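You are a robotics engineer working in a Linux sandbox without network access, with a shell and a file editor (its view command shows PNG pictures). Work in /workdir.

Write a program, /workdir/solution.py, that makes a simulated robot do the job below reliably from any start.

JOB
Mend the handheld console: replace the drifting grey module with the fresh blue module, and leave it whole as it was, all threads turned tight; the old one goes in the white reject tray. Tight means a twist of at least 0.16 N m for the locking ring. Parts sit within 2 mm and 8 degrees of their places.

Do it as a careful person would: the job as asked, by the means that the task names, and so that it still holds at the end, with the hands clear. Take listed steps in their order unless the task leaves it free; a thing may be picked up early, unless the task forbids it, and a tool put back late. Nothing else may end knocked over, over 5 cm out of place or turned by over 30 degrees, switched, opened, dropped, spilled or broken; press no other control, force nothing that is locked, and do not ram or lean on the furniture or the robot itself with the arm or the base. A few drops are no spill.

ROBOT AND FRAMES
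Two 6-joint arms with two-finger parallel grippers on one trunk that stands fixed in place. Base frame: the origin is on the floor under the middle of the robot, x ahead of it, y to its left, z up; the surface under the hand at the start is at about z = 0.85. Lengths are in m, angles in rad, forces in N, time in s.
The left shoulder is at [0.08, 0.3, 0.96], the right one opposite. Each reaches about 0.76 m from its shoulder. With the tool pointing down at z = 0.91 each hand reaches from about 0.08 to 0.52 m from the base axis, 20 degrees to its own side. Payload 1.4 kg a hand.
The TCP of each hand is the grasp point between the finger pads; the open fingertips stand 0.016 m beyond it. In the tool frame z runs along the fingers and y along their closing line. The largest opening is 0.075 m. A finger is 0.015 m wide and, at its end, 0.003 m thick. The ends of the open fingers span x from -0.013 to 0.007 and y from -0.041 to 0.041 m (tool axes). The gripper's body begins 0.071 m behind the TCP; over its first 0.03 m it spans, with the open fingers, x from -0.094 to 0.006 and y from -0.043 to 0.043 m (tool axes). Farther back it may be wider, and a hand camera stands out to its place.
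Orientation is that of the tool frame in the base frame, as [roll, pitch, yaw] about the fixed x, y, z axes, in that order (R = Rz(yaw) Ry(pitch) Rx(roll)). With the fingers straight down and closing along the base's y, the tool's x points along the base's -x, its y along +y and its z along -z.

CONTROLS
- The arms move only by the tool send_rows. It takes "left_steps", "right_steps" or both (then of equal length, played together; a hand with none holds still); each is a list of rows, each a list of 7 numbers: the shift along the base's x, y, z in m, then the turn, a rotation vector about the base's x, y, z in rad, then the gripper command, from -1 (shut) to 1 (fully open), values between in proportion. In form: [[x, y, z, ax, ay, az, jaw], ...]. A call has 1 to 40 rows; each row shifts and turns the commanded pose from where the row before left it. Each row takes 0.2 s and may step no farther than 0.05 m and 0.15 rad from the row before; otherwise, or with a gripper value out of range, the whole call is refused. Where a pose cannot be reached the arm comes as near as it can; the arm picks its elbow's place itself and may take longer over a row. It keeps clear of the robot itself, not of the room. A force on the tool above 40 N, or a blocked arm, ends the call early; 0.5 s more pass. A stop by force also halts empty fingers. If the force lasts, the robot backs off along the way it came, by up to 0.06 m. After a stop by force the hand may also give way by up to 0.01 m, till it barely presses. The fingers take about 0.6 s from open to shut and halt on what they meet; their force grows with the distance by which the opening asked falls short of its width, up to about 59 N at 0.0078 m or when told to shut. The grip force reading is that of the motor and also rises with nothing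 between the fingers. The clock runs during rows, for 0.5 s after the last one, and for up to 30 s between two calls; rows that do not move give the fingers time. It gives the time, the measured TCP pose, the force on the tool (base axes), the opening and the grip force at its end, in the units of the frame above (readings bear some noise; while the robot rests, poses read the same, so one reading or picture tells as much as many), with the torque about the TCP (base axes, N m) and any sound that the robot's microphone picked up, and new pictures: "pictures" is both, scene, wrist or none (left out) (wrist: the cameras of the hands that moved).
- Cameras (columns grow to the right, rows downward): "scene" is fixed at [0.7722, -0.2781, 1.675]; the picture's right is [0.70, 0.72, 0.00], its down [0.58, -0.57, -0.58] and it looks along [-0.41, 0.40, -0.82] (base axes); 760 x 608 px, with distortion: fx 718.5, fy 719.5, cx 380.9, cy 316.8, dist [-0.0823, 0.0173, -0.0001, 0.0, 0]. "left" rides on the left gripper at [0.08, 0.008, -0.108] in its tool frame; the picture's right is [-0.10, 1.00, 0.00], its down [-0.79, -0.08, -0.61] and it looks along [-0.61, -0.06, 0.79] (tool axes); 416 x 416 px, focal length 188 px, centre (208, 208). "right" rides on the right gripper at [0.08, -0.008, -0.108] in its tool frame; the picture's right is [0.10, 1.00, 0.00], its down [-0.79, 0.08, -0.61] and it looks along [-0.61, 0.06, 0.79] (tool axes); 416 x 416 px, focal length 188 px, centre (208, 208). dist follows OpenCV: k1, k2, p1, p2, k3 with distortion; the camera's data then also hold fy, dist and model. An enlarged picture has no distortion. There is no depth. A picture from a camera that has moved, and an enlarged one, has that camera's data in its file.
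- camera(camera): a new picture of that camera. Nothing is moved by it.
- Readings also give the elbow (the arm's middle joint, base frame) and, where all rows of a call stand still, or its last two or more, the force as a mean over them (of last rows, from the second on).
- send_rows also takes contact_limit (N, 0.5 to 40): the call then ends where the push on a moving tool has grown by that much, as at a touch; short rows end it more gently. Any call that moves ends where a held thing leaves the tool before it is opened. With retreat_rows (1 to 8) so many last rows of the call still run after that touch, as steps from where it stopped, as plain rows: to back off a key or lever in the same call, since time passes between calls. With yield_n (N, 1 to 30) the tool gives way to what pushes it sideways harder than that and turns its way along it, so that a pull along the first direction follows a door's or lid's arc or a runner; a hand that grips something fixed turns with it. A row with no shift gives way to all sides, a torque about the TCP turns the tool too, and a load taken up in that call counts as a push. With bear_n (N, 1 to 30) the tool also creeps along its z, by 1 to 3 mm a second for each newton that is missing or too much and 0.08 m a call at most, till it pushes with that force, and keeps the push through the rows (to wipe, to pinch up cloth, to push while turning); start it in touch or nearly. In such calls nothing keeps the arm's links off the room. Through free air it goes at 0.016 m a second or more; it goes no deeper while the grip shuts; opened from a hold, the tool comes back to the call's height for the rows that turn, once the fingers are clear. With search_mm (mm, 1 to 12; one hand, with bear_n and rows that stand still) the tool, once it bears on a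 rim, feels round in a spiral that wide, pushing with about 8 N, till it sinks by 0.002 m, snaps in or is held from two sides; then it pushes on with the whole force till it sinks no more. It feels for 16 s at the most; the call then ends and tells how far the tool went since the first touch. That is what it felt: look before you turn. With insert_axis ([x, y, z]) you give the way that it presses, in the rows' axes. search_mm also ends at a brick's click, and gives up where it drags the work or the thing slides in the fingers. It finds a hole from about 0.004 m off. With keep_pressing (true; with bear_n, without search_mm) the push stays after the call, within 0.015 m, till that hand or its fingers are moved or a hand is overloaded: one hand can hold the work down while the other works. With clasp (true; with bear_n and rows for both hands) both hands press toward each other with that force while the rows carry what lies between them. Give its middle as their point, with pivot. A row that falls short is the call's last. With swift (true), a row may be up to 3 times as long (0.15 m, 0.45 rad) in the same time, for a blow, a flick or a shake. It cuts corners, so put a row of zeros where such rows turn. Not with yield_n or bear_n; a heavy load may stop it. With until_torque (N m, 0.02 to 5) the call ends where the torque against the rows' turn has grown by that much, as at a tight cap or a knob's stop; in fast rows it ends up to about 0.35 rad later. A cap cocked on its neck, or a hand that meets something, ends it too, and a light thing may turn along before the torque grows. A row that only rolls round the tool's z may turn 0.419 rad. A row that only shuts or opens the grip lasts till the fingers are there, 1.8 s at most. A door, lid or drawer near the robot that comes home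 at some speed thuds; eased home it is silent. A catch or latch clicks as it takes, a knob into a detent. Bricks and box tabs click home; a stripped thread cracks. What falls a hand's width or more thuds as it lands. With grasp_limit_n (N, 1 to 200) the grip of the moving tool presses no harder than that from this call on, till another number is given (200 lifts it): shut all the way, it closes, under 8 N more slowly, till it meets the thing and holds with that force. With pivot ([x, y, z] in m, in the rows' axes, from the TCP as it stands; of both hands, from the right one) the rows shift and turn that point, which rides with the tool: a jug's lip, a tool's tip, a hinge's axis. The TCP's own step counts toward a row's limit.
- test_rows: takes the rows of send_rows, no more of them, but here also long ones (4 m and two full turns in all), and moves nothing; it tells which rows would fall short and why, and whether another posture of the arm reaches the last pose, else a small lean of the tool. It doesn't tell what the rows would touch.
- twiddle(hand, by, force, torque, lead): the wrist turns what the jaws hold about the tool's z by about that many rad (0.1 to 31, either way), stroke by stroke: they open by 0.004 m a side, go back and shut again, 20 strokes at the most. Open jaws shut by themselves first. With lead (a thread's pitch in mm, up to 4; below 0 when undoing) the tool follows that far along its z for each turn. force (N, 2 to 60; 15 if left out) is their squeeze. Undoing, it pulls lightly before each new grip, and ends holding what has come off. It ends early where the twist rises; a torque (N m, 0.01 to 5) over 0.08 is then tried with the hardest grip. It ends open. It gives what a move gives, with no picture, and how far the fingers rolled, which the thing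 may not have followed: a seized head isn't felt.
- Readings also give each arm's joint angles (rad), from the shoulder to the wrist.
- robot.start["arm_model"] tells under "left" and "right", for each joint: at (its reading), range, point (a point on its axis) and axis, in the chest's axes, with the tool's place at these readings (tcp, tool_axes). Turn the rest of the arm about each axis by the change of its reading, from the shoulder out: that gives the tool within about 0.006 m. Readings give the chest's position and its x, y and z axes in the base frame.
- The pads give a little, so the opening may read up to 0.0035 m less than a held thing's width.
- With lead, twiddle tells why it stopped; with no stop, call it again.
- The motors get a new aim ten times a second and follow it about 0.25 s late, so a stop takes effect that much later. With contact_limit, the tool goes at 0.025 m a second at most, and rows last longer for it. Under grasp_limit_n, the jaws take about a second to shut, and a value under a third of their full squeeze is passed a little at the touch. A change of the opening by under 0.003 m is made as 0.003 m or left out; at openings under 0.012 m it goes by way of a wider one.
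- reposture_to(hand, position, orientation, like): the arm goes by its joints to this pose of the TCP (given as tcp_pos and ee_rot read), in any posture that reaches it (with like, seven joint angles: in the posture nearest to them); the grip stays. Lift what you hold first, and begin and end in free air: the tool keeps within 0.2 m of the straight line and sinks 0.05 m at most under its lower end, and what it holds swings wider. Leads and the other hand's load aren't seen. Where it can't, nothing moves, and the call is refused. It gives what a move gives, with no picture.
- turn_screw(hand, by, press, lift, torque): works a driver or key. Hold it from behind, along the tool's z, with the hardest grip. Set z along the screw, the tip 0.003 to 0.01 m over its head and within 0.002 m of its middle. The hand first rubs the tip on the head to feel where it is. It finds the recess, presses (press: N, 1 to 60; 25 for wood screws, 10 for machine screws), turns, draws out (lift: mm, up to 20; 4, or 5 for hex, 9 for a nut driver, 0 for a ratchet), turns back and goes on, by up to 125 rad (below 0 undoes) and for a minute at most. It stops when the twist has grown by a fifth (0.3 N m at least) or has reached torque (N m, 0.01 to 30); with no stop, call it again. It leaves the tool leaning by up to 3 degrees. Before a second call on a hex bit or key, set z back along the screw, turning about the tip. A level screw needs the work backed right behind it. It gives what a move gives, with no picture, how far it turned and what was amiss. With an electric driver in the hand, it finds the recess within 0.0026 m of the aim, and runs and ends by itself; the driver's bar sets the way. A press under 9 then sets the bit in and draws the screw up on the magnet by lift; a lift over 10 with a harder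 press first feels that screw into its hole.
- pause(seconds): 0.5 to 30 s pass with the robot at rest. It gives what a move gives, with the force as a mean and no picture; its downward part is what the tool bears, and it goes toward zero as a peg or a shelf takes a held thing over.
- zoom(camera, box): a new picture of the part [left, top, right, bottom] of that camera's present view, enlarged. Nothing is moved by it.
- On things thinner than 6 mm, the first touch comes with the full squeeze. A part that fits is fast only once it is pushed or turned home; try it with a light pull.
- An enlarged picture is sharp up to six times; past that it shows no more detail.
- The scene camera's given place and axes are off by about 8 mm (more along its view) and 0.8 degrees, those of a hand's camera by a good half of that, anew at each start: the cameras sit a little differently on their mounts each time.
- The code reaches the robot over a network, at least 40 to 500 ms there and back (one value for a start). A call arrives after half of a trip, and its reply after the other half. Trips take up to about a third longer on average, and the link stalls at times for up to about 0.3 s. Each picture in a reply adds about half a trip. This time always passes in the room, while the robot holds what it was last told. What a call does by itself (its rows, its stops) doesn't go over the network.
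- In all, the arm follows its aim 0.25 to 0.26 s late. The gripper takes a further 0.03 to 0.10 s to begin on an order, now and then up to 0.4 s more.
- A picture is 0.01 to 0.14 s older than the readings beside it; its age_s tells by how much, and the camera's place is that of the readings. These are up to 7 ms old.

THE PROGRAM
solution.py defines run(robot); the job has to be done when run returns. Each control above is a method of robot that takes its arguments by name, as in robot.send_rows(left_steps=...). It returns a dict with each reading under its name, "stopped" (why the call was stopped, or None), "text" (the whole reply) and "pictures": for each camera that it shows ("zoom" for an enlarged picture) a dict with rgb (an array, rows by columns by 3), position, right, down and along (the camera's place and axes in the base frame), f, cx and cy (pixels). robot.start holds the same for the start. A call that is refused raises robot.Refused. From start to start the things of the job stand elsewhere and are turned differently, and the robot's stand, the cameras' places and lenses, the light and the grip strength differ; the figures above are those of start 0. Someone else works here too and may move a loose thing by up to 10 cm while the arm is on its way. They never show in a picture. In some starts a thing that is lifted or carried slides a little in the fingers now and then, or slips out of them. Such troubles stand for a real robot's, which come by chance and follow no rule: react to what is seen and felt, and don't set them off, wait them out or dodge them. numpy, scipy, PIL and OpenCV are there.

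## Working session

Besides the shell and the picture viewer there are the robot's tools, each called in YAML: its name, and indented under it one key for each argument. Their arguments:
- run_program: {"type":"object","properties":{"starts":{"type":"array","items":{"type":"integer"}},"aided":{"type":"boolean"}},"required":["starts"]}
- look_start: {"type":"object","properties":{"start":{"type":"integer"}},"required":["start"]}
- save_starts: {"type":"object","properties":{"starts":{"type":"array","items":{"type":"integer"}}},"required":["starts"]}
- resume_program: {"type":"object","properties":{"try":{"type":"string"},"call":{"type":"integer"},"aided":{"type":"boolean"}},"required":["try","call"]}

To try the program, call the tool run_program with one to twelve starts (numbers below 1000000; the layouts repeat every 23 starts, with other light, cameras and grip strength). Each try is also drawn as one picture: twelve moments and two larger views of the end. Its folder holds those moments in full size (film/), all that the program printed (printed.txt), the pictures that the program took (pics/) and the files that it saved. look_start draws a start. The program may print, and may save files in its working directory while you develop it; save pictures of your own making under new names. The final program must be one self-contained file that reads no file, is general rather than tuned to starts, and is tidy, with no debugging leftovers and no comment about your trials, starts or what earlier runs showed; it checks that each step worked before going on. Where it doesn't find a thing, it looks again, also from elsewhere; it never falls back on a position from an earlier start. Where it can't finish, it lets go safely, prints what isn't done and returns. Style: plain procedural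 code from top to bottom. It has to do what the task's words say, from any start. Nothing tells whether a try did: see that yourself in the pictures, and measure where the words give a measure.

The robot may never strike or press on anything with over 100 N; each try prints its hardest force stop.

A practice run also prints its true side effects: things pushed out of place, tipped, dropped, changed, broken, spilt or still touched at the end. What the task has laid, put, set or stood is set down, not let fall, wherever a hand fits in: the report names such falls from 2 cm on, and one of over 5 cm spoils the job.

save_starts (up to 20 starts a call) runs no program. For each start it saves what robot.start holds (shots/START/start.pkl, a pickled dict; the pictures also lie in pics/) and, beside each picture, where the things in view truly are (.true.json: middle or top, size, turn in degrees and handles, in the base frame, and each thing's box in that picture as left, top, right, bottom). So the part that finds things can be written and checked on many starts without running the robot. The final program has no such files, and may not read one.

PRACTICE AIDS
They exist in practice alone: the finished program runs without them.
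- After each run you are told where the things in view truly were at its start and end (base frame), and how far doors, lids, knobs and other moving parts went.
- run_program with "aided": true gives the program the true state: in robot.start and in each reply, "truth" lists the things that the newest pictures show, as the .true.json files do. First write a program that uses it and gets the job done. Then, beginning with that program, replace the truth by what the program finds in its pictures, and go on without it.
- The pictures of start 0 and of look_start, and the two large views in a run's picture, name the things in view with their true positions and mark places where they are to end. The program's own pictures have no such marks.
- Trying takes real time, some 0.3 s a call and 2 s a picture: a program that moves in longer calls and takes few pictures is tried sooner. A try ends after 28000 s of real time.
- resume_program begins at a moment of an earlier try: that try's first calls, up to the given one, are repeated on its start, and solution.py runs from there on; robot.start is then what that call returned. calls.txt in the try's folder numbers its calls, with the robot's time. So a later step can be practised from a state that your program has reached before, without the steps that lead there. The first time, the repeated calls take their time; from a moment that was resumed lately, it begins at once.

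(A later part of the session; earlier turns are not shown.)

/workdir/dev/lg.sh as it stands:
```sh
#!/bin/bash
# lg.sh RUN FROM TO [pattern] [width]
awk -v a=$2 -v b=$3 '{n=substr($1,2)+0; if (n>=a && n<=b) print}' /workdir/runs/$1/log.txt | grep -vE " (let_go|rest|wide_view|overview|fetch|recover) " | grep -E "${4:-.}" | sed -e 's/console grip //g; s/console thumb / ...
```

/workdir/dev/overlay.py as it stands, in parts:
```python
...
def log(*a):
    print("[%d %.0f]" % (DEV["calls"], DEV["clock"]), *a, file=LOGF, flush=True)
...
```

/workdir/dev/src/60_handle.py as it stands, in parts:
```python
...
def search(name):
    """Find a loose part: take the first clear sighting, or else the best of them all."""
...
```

run_program:
  starts: [56,57,58,59,60,61]
  aided: true

```text
start 56: the program ran to its end; ended at 650 s after 353 calls; force stops 0; side effects: none; picture: runs/059_start56/film.png
truly, at the start (base frame, m): fresh blue module middle [0.448, 0.319, 0.865], turned -92.0 degrees; console grip cover middle [0.47, 0.161, 0.874], turned -90.0 degrees; console thumb cap middle [0.482, 0.161, 0.887], turned -90.0 degrees; white reject tray top [0.46, -0.135, 0.854], turned -90.0 degrees; spares tray middle [0.465, 0.291, 0.853], turned -129.0 degrees; white reject tray middle [0.46, -0.135, 0.853], turned -90.0 degrees; handheld console middle [0.47, 0.07, 0.873], turned -90.0 degrees; sponge middle [0.65, 0.22, 0.866]; rubber stamp middle [0.665, 0.385, 0.889], turned -90.0 degrees; board brush middle [0.645, -0.15, 0.867], turned -10.0 degrees; repair ticket middle [0.637, 0.5, 0.85], turned -90.0 degrees; new joystick module middle [0.746, 0.172, 0.863], turned -90.0 degrees; new joystick module middle [0.746, 0.134, 0.863],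 turned -90.0 degrees; ink pad middle [0.75, 0.495, 0.858], turned -90.0 degrees; parts tray middle [0.77, 0.17, 0.861], turned -90.0 degrees; flux-stained main board middle [0.663, 0.0, 0.854], turned -90.0 degrees
truly, at the end (base frame, m): fresh blue module middle [0.483, 0.159, 0.875], turned -91.0 degrees; locking ring middle [0.483, 0.16, 0.872], turned -44.0 degrees; console grip cover middle [0.471, 0.161, 0.874], turned -90.0 degrees; console thumb cap middle [0.483, 0.16, 0.887], turned -167.0 degrees; drifting grey module middle [0.462, -0.135, 0.865], turned -91.0 degrees; white reject tray top [0.46, -0.135, 0.854], turned -90.0 degrees; spares tray middle [0.464, 0.292, 0.853], turned -129.0 degrees; white reject tray middle [0.46, -0.135, 0.853], turned -90.0 degrees; handheld console middle [0.471, 0.07, 0.873], turned -91.0 degrees; sponge middle [0.65, 0.22, 0.866]; rubber stamp middle [0.665, 0.385, 0.889], turned -90.0 degrees; repair ticket middle [0.637, 0.5, 0.85], turned -90.0 degrees; board brush middle [0.645, -0.15, 0.867], turned -10.0 degrees; scrap tray middle [0.77, 0.3, 0.867], turned -90.0 degrees; new joystick module middle [0.746, 0.172, 0.863], turned -90.0 degrees; ink pad middle [0.75, 0.495, 0.858], turned -90.0 degrees
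clock 650 calls 353 cpu 37 ['the thumb cap did not lie as expected@313']

start 57: the program ran to its end; ended at 710 s after 388 calls; force stops 0; side effects: none; picture: runs/059_start57/film.png
truly, at the start (base frame, m): fresh blue module middle [0.367, 0.061, 0.861], turned 83.0 degrees; console grip cover middle [0.47, 0.211, 0.874], turned -90.0 degrees; console thumb cap middle [0.482, 0.211, 0.887], turned -90.0 degrees; white reject tray top [0.46, -0.085, 0.854], turned -90.0 degrees; spares tray middle [0.46, 0.325, 0.853], turned -90.0 degrees; handheld console middle [0.47, 0.12, 0.873], turned -90.0 degrees; white reject tray middle [0.46, -0.085, 0.853], turned -90.0 degrees; sponge middle [0.65, 0.27, 0.866]; rubber stamp middle [0.665, 0.435, 0.889], turned -90.0 degrees; board brush middle [0.645, -0.1, 0.867], turned -10.0 degrees; repair ticket middle [0.637, 0.55, 0.85], turned -90.0 degrees; flux-stained main board middle [0.663, 0.05, 0.854], turned -90.0 degrees; parts tray middle [0.77, 0.22, 0.861], turned -90.0 degrees; tweezers middle [0.691, -0.568, 0.853], turned -90.0 degrees; board tray middle [0.705, 0.05, 0.856], turned -90.0 degrees; tweezers leg middle [0.696, -0.57, 0.853], turned to -0.0 degrees (shut 0.0, open 4.0)
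truly, at the end (base frame, m): fresh blue module middle [0.478, 0.21, 0.875], turned -88.0 degrees; locking ring middle [0.478, 0.211, 0.872], turned -129.0 degrees; console grip cover middle [0.466, 0.21, 0.874], turned -88.0 degrees; console thumb cap middle [0.478, 0.211, 0.887], turned 57.0 degrees; drifting grey module middle [0.46, -0.085, 0.865], turned -90.0 degrees; white reject tray top [0.46, -0.085, 0.854], turned -90.0 degrees; spares tray middle [0.46, 0.325, 0.853], turned -90.0 degrees; handheld console middle [0.469, 0.119, 0.873], turned -88.0 degrees; white reject tray middle [0.46, -0.085, 0.853], turned -90.0 degrees; sponge middle [0.65, 0.27, 0.866]; rubber stamp middle [0.665, 0.435, 0.889], turned -90.0 degrees; board brush middle [0.645, -0.1, 0.867], turned -10.0 degrees; repair ticket middle [0.637, 0.55, 0.85], turned -90.0 degrees; flux-stained main board middle [0.663, 0.05, 0.854], turned -90.0 degrees; scrap tray middle [0.77, 0.35, 0.867], turned -90.0 degrees; tweezers middle [0.691, -0.568, 0.853], turned -90.0 degrees
truly, parts that move: tweezers leg turns from 0 (shut) to 4 (open) degrees: -0 at the start, -0 to -0 on the way, -0 at the end
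clock 710 calls 388 cpu 43 ['stopped in row 8 (right hand): the arm was blocked (hand on something outside); the commanded pose is now the measured one@37', 'stopped in row 8 (right hand): the arm was blocked (hand on something outside); the commanded pose is now the measured one@127', 'the blue module was not where it should be@177', 'the thumb cap did not lie as expected@348']

start 58: the program ran to its end; ended at 699 s after 363 calls; force stops 0; side effects: none; picture: runs/059_start58/film.png
truly, at the start (base frame, m): fresh blue module middle [0.379, 0.081, 0.861], turned -171.0 degrees; console grip cover middle [0.47, 0.061, 0.874], turned -90.0 degrees; console thumb cap middle [0.482, 0.061, 0.887], turned -90.0 degrees; white reject tray top [0.46, -0.235, 0.854], turned -90.0 degrees; white reject tray middle [0.46, -0.235, 0.853], turned -90.0 degrees; spares tray middle [0.46, 0.175, 0.853], turned -90.0 degrees; board brush middle [0.645, -0.25, 0.867], turned -10.0 degrees; repair ticket middle [0.637, 0.4, 0.85], turned -90.0 degrees; handheld console middle [0.47, -0.03, 0.873], turned -90.0 degrees; rubber stamp middle [0.665, 0.285, 0.889], turned -90.0 degrees; sponge middle [0.65, 0.12, 0.866]; flux-stained main board middle [0.663, -0.1, 0.854], turned -90.0 degrees; board tray middle [0.705, -0.1, 0.856], turned -90.0 degrees; scrap tray middle [0.77, 0.2, 0.867], turned -90.0 degrees; new joystick module middle [0.746, 0.11, 0.863], turned -90.0 degrees; unsoldered main board middle [0.751, -0.1, 0.854], turned -90.0 degrees
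truly, at the end (base frame, m): fresh blue module middle [0.477, 0.061, 0.875], turned -89.0 degrees; locking ring middle [0.477, 0.062, 0.872], turned -126.0 degrees; console grip cover middle [0.465, 0.062, 0.874], turned -89.0 degrees; console thumb cap middle [0.477, 0.062, 0.887], turned -168.0 degrees; drifting grey module middle [0.46, -0.235, 0.865], turned -89.0 degrees; white reject tray top [0.46, -0.235, 0.854], turned -90.0 degrees; white reject tray middle [0.46, -0.235, 0.853], turned -90.0 degrees; spares tray middle [0.46, 0.175, 0.853], turned -90.0 degrees; handheld console middle [0.467, -0.03, 0.873], turned -89.0 degrees; board brush middle [0.645, -0.25, 0.867], turned -10.0 degrees; repair ticket middle [0.637, 0.4, 0.85], turned -90.0 degrees; rubber stamp middle [0.665, 0.285, 0.889], turned -90.0 degrees; sponge middle [0.65, 0.12, 0.866]; flux-stained main board middle [0.663, -0.1, 0.854], turned -90.0 degrees; ink pad middle [0.75, 0.395, 0.858], turned -90.0 degrees; board tray middle [0.705, -0.1, 0.856], turned -90.0 degrees
clock 699 calls 363 cpu 39 ['the thumb cap did not lie as expected@307']

start 59: the program ran to its end; ended at 714 s after 366 calls; force stops 0; side effects: handheld was pushed out of place; handheld ring is still touched; handheld is still touched; picture: runs/059_start59/film.png
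truly, at the start (base frame, m): fresh blue module middle [0.379, 0.277, 0.861], turned 89.0 degrees; console grip cover middle [0.47, 0.161, 0.874], turned -90.0 degrees; console thumb cap middle [0.482, 0.161, 0.887], turned -90.0 degrees; white reject tray top [0.46, -0.135, 0.854], turned -90.0 degrees; spares tray middle [0.46, 0.275, 0.853], turned -90.0 degrees; white reject tray middle [0.46, -0.135, 0.853], turned -90.0 degrees; handheld console middle [0.47, 0.07, 0.873], turned -90.0 degrees; sponge middle [0.65, 0.22, 0.866]; rubber stamp middle [0.665, 0.385, 0.889], turned -90.0 degrees; board brush middle [0.645, -0.15, 0.867], turned -10.0 degrees; repair ticket middle [0.637, 0.5, 0.85], turned -90.0 degrees; new joystick module middle [0.746, 0.21, 0.863], turned -90.0 degrees; new joystick module middle [0.746, 0.172, 0.863], turned -90.0 degrees; scrap tray middle [0.77, 0.3, 0.867], turned -90.0 degrees; worn joystick module middle [0.773, 0.322, 0.863], turned -90.0 degrees; ink pad middle [0.75, 0.495, 0.858], turned -90.0 degrees
truly, at the end (base frame, m): fresh blue module middle [0.339, 0.421, 0.883], turned 166.0 degrees; locking ring middle [0.341, 0.421, 0.882], turned 70.0 degrees; console grip cover middle [0.485, 0.477, 0.86], turned -92.0 degrees; console thumb cap middle [0.467, 0.367, 0.858], turned -145.0 degrees; drifting grey module middle [0.461, -0.135, 0.865], turned -90.0 degrees; white reject tray top [0.46, -0.135, 0.854], turned -90.0 degrees; handheld console middle [0.269, 0.45, 0.833], turned 167.0 degrees; spares tray middle [0.46, 0.274, 0.853], turned -91.0 degrees; white reject tray middle [0.46, -0.135, 0.853], turned -90.0 degrees; repair ticket middle [0.637, 0.5, 0.85], turned -90.0 degrees; rubber stamp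 middle [0.665, 0.385, 0.889], turned -90.0 degrees; board brush middle [0.645, -0.15, 0.867], turned -10.0 degrees; sponge middle [0.65, 0.22, 0.866]; ink pad middle [0.75, 0.495, 0.858], turned -90.0 degrees; worn joystick module middle [0.773, 0.322, 0.863], turned -90.0 degrees; scrap tray middle [0.77, 0.3, 0.867], turned -90.0 degrees
Stopped because the console was not where it had been. Not done: tighten the locking ring; put on the grip cover; put on the thumb cap
The left hand is not clear, because something was in the way of the locking ring.
clock 714 calls 366 cpu 59 ['the fingers did not shut on the locking ring@259', 'the console was not where it had been@304', 'the console was not where it had been@311', 'the console was not where it had been@318', 'the console was not where it had been@325', 'the console was not where it had been@332', 'something was in the way of the locking ring@336', 'something was in the way of the locking ring@342', 'something was in the way of the locking ring@348', 'something was in the way of the locking ring@354', 'the left hand cannot reach [0.392 0.432 0.88 ]@359', 'something was in the way of the locking ring@365']

start 60: the program ran to its end; ended at 746 s after 392 calls; force stops 0; side effects: none; picture: runs/059_start60/film.png
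truly, at the start (base frame, m): fresh blue module middle [0.33, -0.135, 0.861], turned -86.0 degrees; console grip cover middle [0.42, 0.111, 0.874], turned -90.0 degrees; console thumb cap middle [0.432, 0.111, 0.887], turned -90.0 degrees; white reject tray top [0.41, -0.185, 0.854], turned -90.0 degrees; spares tray middle [0.41, 0.225, 0.853], turned -90.0 degrees; white reject tray middle [0.41, -0.185, 0.853], turned -90.0 degrees; board brush middle [0.595, -0.2, 0.867], turned -10.0 degrees; sponge middle [0.6, 0.17, 0.866]; repair ticket middle [0.587, 0.45, 0.85], turned -90.0 degrees; handheld console middle [0.42, 0.02, 0.873], turned -90.0 degrees; ink pad middle [0.7, 0.445, 0.858], turned -90.0 degrees; flux-stained main board middle [0.613, -0.05, 0.854], turned -90.0 degrees; new joystick module middle [0.696, 0.122, 0.863], turned -90.0 degrees; board tray middle [0.655, -0.05, 0.856], turned -90.0 degrees; new joystick module middle [0.696, 0.084, 0.863], turned -90.0 degrees; parts tray middle [0.72, 0.12, 0.861], turned -90.0 degrees
truly, at the end (base frame, m): fresh blue module middle [0.429, 0.111, 0.875], turned -89.0 degrees; locking ring middle [0.429, 0.112, 0.872], turned -119.0 degrees; console grip cover middle [0.417, 0.112, 0.874], turned -90.0 degrees; console thumb cap middle [0.429, 0.112, 0.887], turned -12.0 degrees; drifting grey module middle [0.412, -0.186, 0.865], turned -89.0 degrees; white reject tray top [0.41, -0.185, 0.854], turned -90.0 degrees; spares tray middle [0.41, 0.221, 0.853], turned -90.0 degrees; white reject tray middle [0.41, -0.185, 0.853], turned -90.0 degrees; rubber stamp middle [0.615, 0.335, 0.889], turned -90.0 degrees; board brush middle [0.595, -0.2, 0.867], turned -10.0 degrees; repair ticket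 middle [0.587, 0.45, 0.85], turned -90.0 degrees; sponge middle [0.6, 0.17, 0.866]; handheld console middle [0.418, 0.02, 0.873], turned -89.0 degrees; ink pad middle [0.7, 0.445, 0.858], turned -90.0 degrees; flux-stained main board middle [0.613, -0.05, 0.854], turned -90.0 degrees; scrap tray middle [0.72, 0.25, 0.867], turned -90.0 degrees
clock 746 calls 392 cpu 43 ['the thumb cap did not lie as expected@299', 'the thumb cap did not lie as expected@318', 'the thumb cap did not lie as expected@337']

start 61: the program ran to its end; ended at 727 s after 402 calls; force stops 0; side effects: none; picture: runs/059_start61/film.png
truly, at the start (base frame, m): fresh blue module middle [0.517, 0.078, 0.861], turned 69.0 degrees; console grip cover middle [0.42, 0.061, 0.874], turned -90.0 degrees; console thumb cap middle [0.432, 0.061, 0.887], turned -90.0 degrees; white reject tray top [0.41, -0.235, 0.854], turned -90.0 degrees; white reject tray middle [0.41, -0.235, 0.853], turned -90.0 degrees; spares tray middle [0.41, 0.175, 0.853], turned -90.0 degrees; board brush middle [0.595, -0.25, 0.867], turned -10.0 degrees; rubber stamp middle [0.615, 0.285, 0.889], turned -90.0 degrees; handheld console middle [0.42, -0.03, 0.873], turned -90.0 degrees; sponge middle [0.6, 0.12, 0.866]; flux-stained main board middle [0.613, -0.1, 0.854], turned -90.0 degrees; board tray middle [0.655, -0.1, 0.856], turned -90.0 degrees; scrap tray middle [0.72, 0.2, 0.867], turned -90.0 degrees; new joystick module middle [0.696, 0.11, 0.863], turned -90.0 degrees; unsoldered main board middle [0.701, -0.1, 0.854], turned -90.0 degrees; new joystick module middle [0.696, 0.072, 0.863], turned -90.0 degrees
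truly, at the end (base frame, m): fresh blue module middle [0.428, 0.061, 0.875], turned -89.0 degrees; locking ring middle [0.428, 0.062, 0.872], turned -114.0 degrees; console grip cover middle [0.416, 0.062, 0.874], turned -89.0 degrees; console thumb cap middle [0.428, 0.062, 0.887], turned 65.0 degrees; drifting grey module middle [0.41, -0.237, 0.865], turned -89.0 degrees; white reject tray top [0.41, -0.235, 0.854], turned -90.0 degrees; white reject tray middle [0.41, -0.235, 0.853], turned -90.0 degrees; spares tray middle [0.41, 0.175, 0.853], turned -90.0 degrees; board brush middle [0.595, -0.25, 0.867], turned -10.0 degrees; repair ticket middle [0.587, 0.4, 0.85], turned -90.0 degrees; rubber stamp middle [0.615, 0.285, 0.889], turned -90.0 degrees; handheld console middle [0.418, -0.029, 0.873], turned -89.0 degrees; sponge middle [0.6, 0.12, 0.866]; flux-stained main board middle [0.613, -0.1, 0.854], turned -90.0 degrees; ink pad middle [0.7, 0.395, 0.858], turned -90.0 degrees; board tray middle [0.655, -0.1, 0.856], turned -90.0 degrees
clock 727 calls 402 cpu 47 ['the thumb cap did not lie as expected@313', 'the thumb cap did not lie as expected@347']
```

```bash
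cd /workdir; dev/lg.sh 059_start59 205 304 "." 500 | grep -v "hints\|#\|\] travel\|\] move " | sed -E 's/blue module [^;]*; //; s/cap \[[^;]*;//; s/; (used|new|grey) .*//; s/cover \[[^;]*; //' | cut -c1-190 | awk '/swing/{printf "%s/%s ", $4,$6; next}{print ""; printf "%s", $0}'
```

```text
[206 435] take_hold l pads [486.1 162. 880.8] w 44.3 F 0.035/-0.10 
[211 442] new_grip l pads [486.1 161.8 880.3] w 44.0 F -0.627/0.12 19/0.05 10/0.06 2/0.04 -6/0.08 -14/0.01 -22/0.09 -31/0.05 -39/0.08 -47/0.09 -55/0.09 35/-0.06 
[227 467] new_grip l pads [486.7 162.9 879.9] w 44.0 F -0.127/0.07 19/0.03 10/0.09 2/0.06 -6/0.09 -14/0.07 -22/0.04 -31/0.06 -39/0.06 -47/0.07 -55/0.06 35/-0.04 
[243 491] new_grip l pads [485.2 160.7 881.8] w 42.9 F -0.227/0.09 19/0.05 10/0.14 2/0.06 -6/0.13 -14/0.10 -22/0.08 -31/0.13 -39/0.09 -47/0.06 -55/0.07 35/-0.06 
[259 516] !! TROUBLE in new_grip : the fingers did not shut on the locking ring |  console [470, 71, 873] y-89.0 t0(old); locking ring [481, 162, 874] y-30.0 t0(old)
[268 537] wide_view
[274 544] wide_view
[281 551] wide_view
[289 560] wide_view
[292 560] note_place locking ring (490.0 162.3 866.2 | -0.3 0.1 26.5) | locking ring [483, 163, 873] y56.0 t0
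[292 560] search ['locking ring'] None
[294 564] note_place locking ring (489.7 163.8 865.5 | -0.1 0.2 -2.8) | locking ring [483, 163, 873] y56.0 t0
[294 564] locate locking ring True (489.7 163.8 865.5 | 0.0 0.0 -2.8) | locking ring [483, 163, 873] y56.0 t0
[297 570] take_hold l pads [488.7 163.1 879.1] w 44.3 F -0.7
[299 571] see_in_hand True l pads [482.7 168.5 886.3] w 44.3 F -3.3 part (482.8 168.5 872.5 | 1.5 1.4 -3.3) hold (-0.4 0.3 13.9 | 0.1 -13.7 0.3) | locking ring [477, 169, 880] y56.0 t2
[300 573] carry l pads [484.1 170.3 902.4] w 44.3 F -5.2 part (484.2 170.6 888.5 | 2.2 1.0 0.6) err (-2.3 9.1 -7.2 | 2.2 1.1 0.1)
[303 578] wide_view
[304 585] !! TROUBLE in look_at_console : the console was not where it had been |  console [472, 79, 892] y-87.0 t3(old); locking ring [479, 171, 896] y60.0 t3(old)
```

View /workdir/runs/059_start59/film.png

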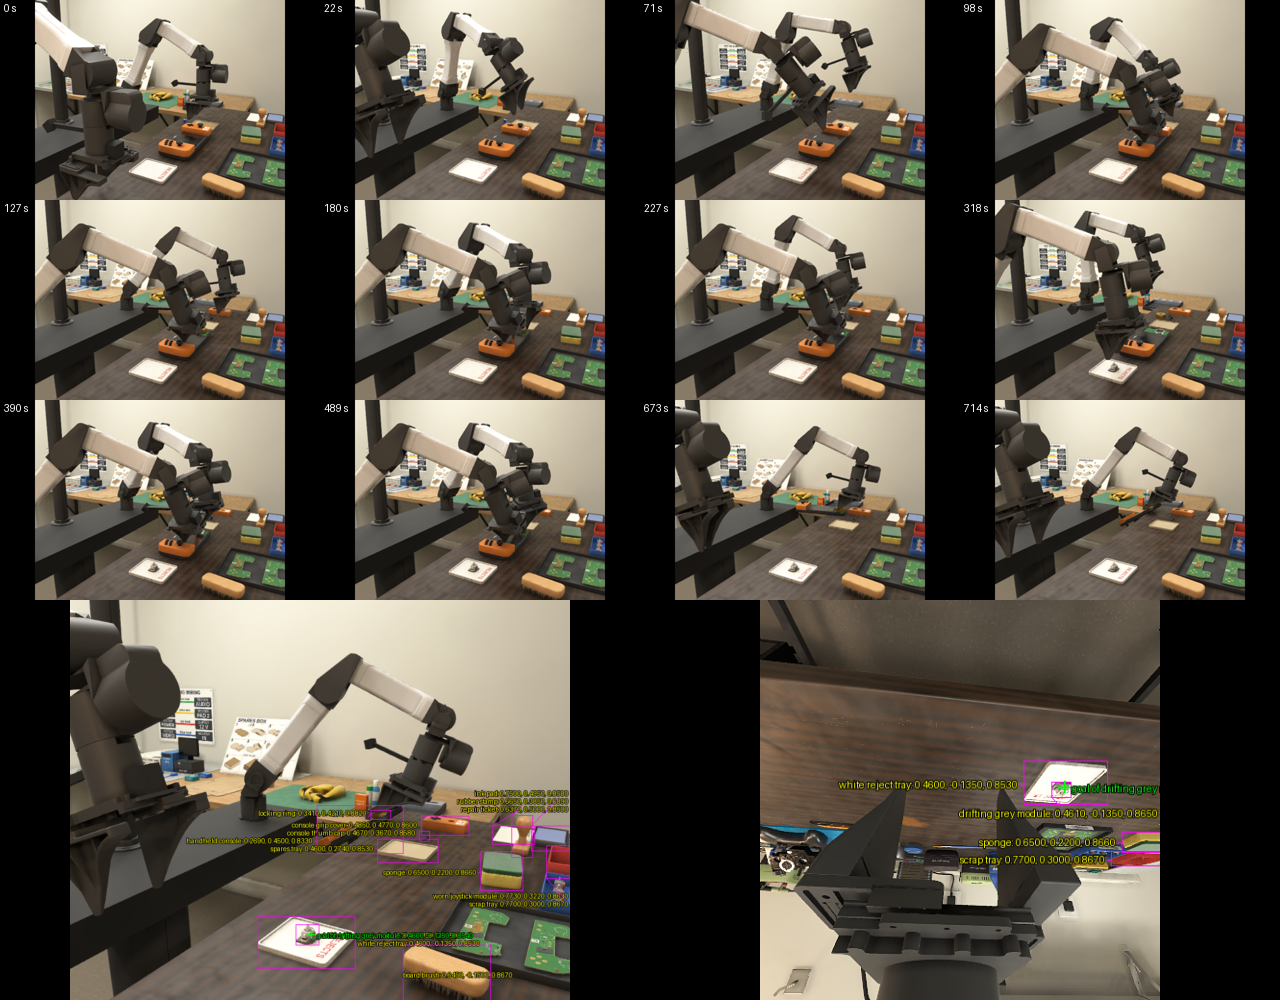

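```bash
cd /workdir; awk '($1>=206 && $1<=211) || ($1>=222 && $1<=227) || ($1>=238 && $1<=243) || ($1>=253 && $1<=262)' runs/059_start59/forces.txt | cut -c1-130; python3 - <<'E'
import glob,re
for d in sorted(glob.glob('/workdir/runs/059_start*')+glob.glob('/workdir/runs/054_start*')):
    L=open(d+'/log.txt').read().split('\n')
    print(d[14:],' '.join('%.0f/%.0f'%(float(m.group(1))-870,float(m.group(2))) for l in L for m in [re.search(r'new_grip l pads \[\s*\S+\s+\S+\s+([\d.]+)\s*\] w (\S+)',l)] if m))
E
```

```text
206 434.6 l 2 l F[-3.2, 1.9, 0.0] T[-0.02, -0.04, 0.08] w44.3 g55 r F[-0.3, 0.1, 16.4] T[0.13, -0.06, -0.02] w0.0 g40
207 436.3 l 2 l F[-0.8, -0.2, 0.0] T[0.03, 0.03, -0.05] w64.3 g0 r F[-0.3, 0.1, 16.2] T[0.12, -0.04, -0.01] w0.0 g39
208 437.8 l 4 l F[1.7, -0.7, 1.3] T[0.03, 0.03, -0.01] w64.3 g0 r F[-0.8, -0.3, 17.0] T[0.13, -0.06, 0.0] w0.0 g40
209 439.8 l 6 l F[-1.2, 1.1, -0.4] T[-0.02, 0.01, -0.1] w64.3 g0 r F[0.0, -0.6, 16.3] T[0.13, -0.08, -0.02] w0.0 g40
210 441.1 l 3 l F[-1.5, 1.3, -0.4] T[0.0, -0.01, -0.05] w64.3 g0 r F[-0.9, -0.2, 17.2] T[0.11, -0.08, -0.02] w0.0 g40
211 442.4 l 2 l F[-3.1, 2.0, -0.6] T[-0.14, -0.14, 0.02] w44.0 g54 r F[-0.8, -0.3, 17.1] T[0.11, -0.08, -0.03] w0.0 g39
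222 456.9 l 3 l F[-6.2, 0.8, -0.1] T[0.21, -0.47, 0.09] w44.0 g54 r F[-1.3, -1.2, 18.1] T[0.15, -0.1, -0.02] w0.0 g40
223 458.7 l 2 l F[0.1, 0.1, 0.6] T[-0.02, 0.03, 0.0] w64.0 g0 r F[-0.8, -1.0, 18.2] T[0.13, -0.1, -0.02] w0.0 g40
224 460.4 l 5 l F[-1.8, 0.5, -0.6] T[-0.04, -0.04, -0.05] w64.0 g0 r F[-0.8, -0.2, 17.0] T[0.12, -0.08, 0.01] w0.0 g40
225 463.9 l 14 l F[0.5, -0.3, 1.1] T[0.01, 0.04, -0.06] w64.0 g0 r F[-0.8, -0.4, 16.7] T[0.12, -0.08, -0.02] w0.0 g40
226 465.3 l 3 l F[1.0, -0.4, -0.5] T[0.02, 0.0, -0.02] w64.0 g0 r F[-0.4, -1.0, 15.9] T[0.12, -0.1, 0.0] w0.0 g40
227 466.6 l 2 l F[-6.2, 2.2, -0.1] T[-0.04, -0.11, 0.03] w44.0 g54 r F[-0.8, -0.1, 17.0] T[0.15, -0.08, -0.03] w0.0 g40
238 481.1 l 3 l F[-6.9, 1.9, -0.2] T[0.29, -0.55, 0.06] w44.0 g53 r F[-0.4, 0.2, 16.8] T[0.13, -0.05, -0.03] w0.0 g40
239 482.4 l 2 l F[-2.3, 0.6, -0.9] T[0.07, 0.03, 0.01] w64.0 g0 r F[-1.2, 0.1, 17.0] T[0.12, -0.09, 0.02] w0.0 g40
240 484.2 l 5 l F[1.4, -1.3, 0.1] T[0.03, 0.04, 0.02] w64.0 g0 r F[-1.5, 0.1, 16.8] T[0.12, -0.11, 0.0] w0.0 g40
241 487.7 l 14 l F[-4.8, 1.9, -1.3] T[-0.05, -0.01, -0.04] w64.0 g0 r F[-0.8, -1.2, 17.2] T[0.14, -0.08, -0.02] w0.0 g40
242 489.0 l 3 l F[-0.2, -0.1, 0.6] T[0.02, 0.04, 0.04] w64.0 g0 r F[-0.5, -0.4, 16.8] T[0.16, -0.05, -0.01] w0.0 g40
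243 490.9 l 2 l F[-1.4, 1.1, -0.2] T[-0.1, 0.01, 0.04] w42.9 g54 r F[-0.7, -0.7, 17.2] T[0.12, -0.06, 0.0] w0.0 g40
253 504.1 l 3 l F[-5.9, 2.2, 0.3] T[0.11, -0.19, 0.06] w42.9 g54 r F[-0.5, -0.8, 16.7] T[0.15, -0.09, -0.05] w0.0 g40
254 505.4 l 3 l F[-3.8, 1.6, 0.4] T[0.07, -0.06, 0.07] w42.9 g54 r F[-0.4, -0.7, 16.9] T[0.13, -0.06, -0.01] w0.0 g40
255 507.1 l 2 l F[-0.5, -0.8, 0.6] T[0.01, -0.01, 0.0] w64.0 g0 r F[-1.2, 0.1, 16.1] T[0.17, -0.13, -0.06] w0.0 g40
256 508.8 l 5 l F[3.4, -0.6, 1.8] T[0.02, 0.02, 0.08] w64.0 g0 r F[-0.7, 0.1, 16.5] T[0.13, -0.06, 0.0] w0.0 g40
257 512.4 l 14 l F[-3.0, 1.6, -0.7] T[0.0, -0.01, -0.06] w64.0 g0 r F[1.0, -0.9, 16.4] T[0.15, -0.08, -0.04] w0.0 g40
258 513.7 l 3 l F[4.8, -1.8, 0.9] T[0.01, 0.04, -0.04] w64.0 g0 r F[-0.7, 0.0, 17.1] T[0.19, -0.05, 0.01] w0.0 g39
259 515.5 l 2 l F[0.4, 1.2, 1.4] T[-0.05, -0.05, 0.03] w40.5 g54 r F[-1.0, -0.4, 17.4] T[0.15, -0.03, 0.01] w0.0 g40
260 516.6 l 2 l F[1.0, 0.5, 2.2] T[0.25, 0.22, 0.03] w40.5 g53 r F[-0.4, -0.3, 17.1] T[0.14, -0.11, -0.01] w0.0 g40
261 518.3 l 2 l F[0.6, -0.9, 0.9] T[0.03, 0.02, 0.01] w55.6 g0 r F[-0.8, -0.6, 17.3] T[0.13, -0.08, -0.04] w0.0 g39
262 520.2 l 6 l F[1.5, 0.2, -0.7] T[0.03, 0.0, 0.03] w55.6 g0 r F[-1.3, -0.3, 16.8] T[0.15, -0.07, 0.0] w0.0 g40
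054_start41 7/44 8/44 8/44 7/44 7/44 8/44 10/44 10/44 9/44 9/44
054_start42 12/44 9/44 7/44 8/44 8/44 12/44 12/44 10/44 12/44 7/44 12/44
054_start46 9/44 9/44 10/44 8/44 11/44 9/44 12/44 10/44 10/44 11/43
054_start47 7/44 8/44 8/44 7/44 10/44 12/44 12/44 14/43 10/43 14/43
054_start48 10/44 8/44 11/44 11/44 9/44 12/44 10/44 10/44 9/44 11/43
054_start49 10/44 10/44 8/44 9/44 10/44 11/44 12/43 11/43 12/43 12/43 11/43
054_start50 8/44 8/44 10/44 6/44 8/44 7/44 8/43 10/43 10/43 10/43 11/43
054_start51 11/44 12/44 12/44 11/44 11/44 12/44 9/43 11/43 12/43 8/43 10/43
054_start52 7/44 7/44 9/44 10/44 9/44 9/44 9/44 5/44 8/44 9/44 5/44
054_start53 10/44 8/44 10/44 9/44 7/44 10/44 9/44 7/44 9/44 10/44
054_start54 10/44 10/44 8/44 8/44 11/44 9/44 12/43 10/43 11/43 12/43 10/43 9/43
054_start55 9/44 7/44 8/44 8/44 7/44 7/44 10/44 11/44 14/44 12/44 11/43
059_start56 7/44 10/44 9/44 10/44 10/44 8/44 10/43 12/43 9/43 12/43 11/43 13/43
059_start57 11/44 9/44 8/44 6/44 8/44 9/43 11/43 11/43 10/43 12/43 10/43
059_start58 8/44 12/44 13/44 11/44 11/44 9/43 9/43 10/43 14/43 14/43
059_start59 12/44 9/44 10/44 12/44 10/44 10/44 10/44 12/43
059_start60 11/44 10/44 10/44 10/44 8/44 12/44 13/44 12/44 11/44 11/44
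059_start61 8/44 9/44 8/44 7/44 10/44 8/44 12/44 11/44 10/44 10/44
```

```bash
cd /workdir; ls; ls dev; cp -r dev/src dev/src_059; wc -l dev/src/*.py; cat dev/build.sh
```

```text
__pycache__
dev
pics
runs
shots
solution.py
start0
a1.py
a3.py
a4.py
base0.py
base1.py
build.sh
cal1.py
cal10.py
cal11.py
cal12.py
cal2.pkl
cal2.py
cal3.py
cal4.py
cal5.py
cal6.py
cal7.py
cal8.pkl
cal8.py
cal9.py
drop.py
e1.py
e2.py
e3.py
e4.py
e5.py
e6.py
ed.py
fit.py
fm.py
full.py
kin.py
lab.py
lg.sh
mont.py
mounts.pkl
ortho.py
overlay.py
overlay_v1.py
plot.py
r1.py
src
src_042
src_048
src_053
src_v1
tab.py
vis0.py
w.py
x1.py
x10.py
x11.py
x12.py
x13.py
x14.py
x2.py
x2_head.txt
x3.py
x4.py
x5.py
x6.py
x7.py
x8.py
x9.py
xlib.py
y1.py
z1.py
z2.py
z3.py
   76 dev/src/10_geom.py
   38 dev/src/20_solids.py
   55 dev/src/25_parts.py
  234 dev/src/30_fit.py
  230 dev/src/40_arm.py
  257 dev/src/50_look.py
  457 dev/src/60_handle.py
  199 dev/src/70_parts.py
   63 dev/src/80_run.py
 1609 total
#!/bin/bash
# usage: build.sh [experiment.py]   (none: final program)
cd /workdir
if [ -z "$1" ]; then cat dev/src/*.py > solution.py; else cat dev/src/*.py dev/overlay.py "$@" > solution.py; fi
python3 -m py_compile solution.py && wc -l solution.py
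```

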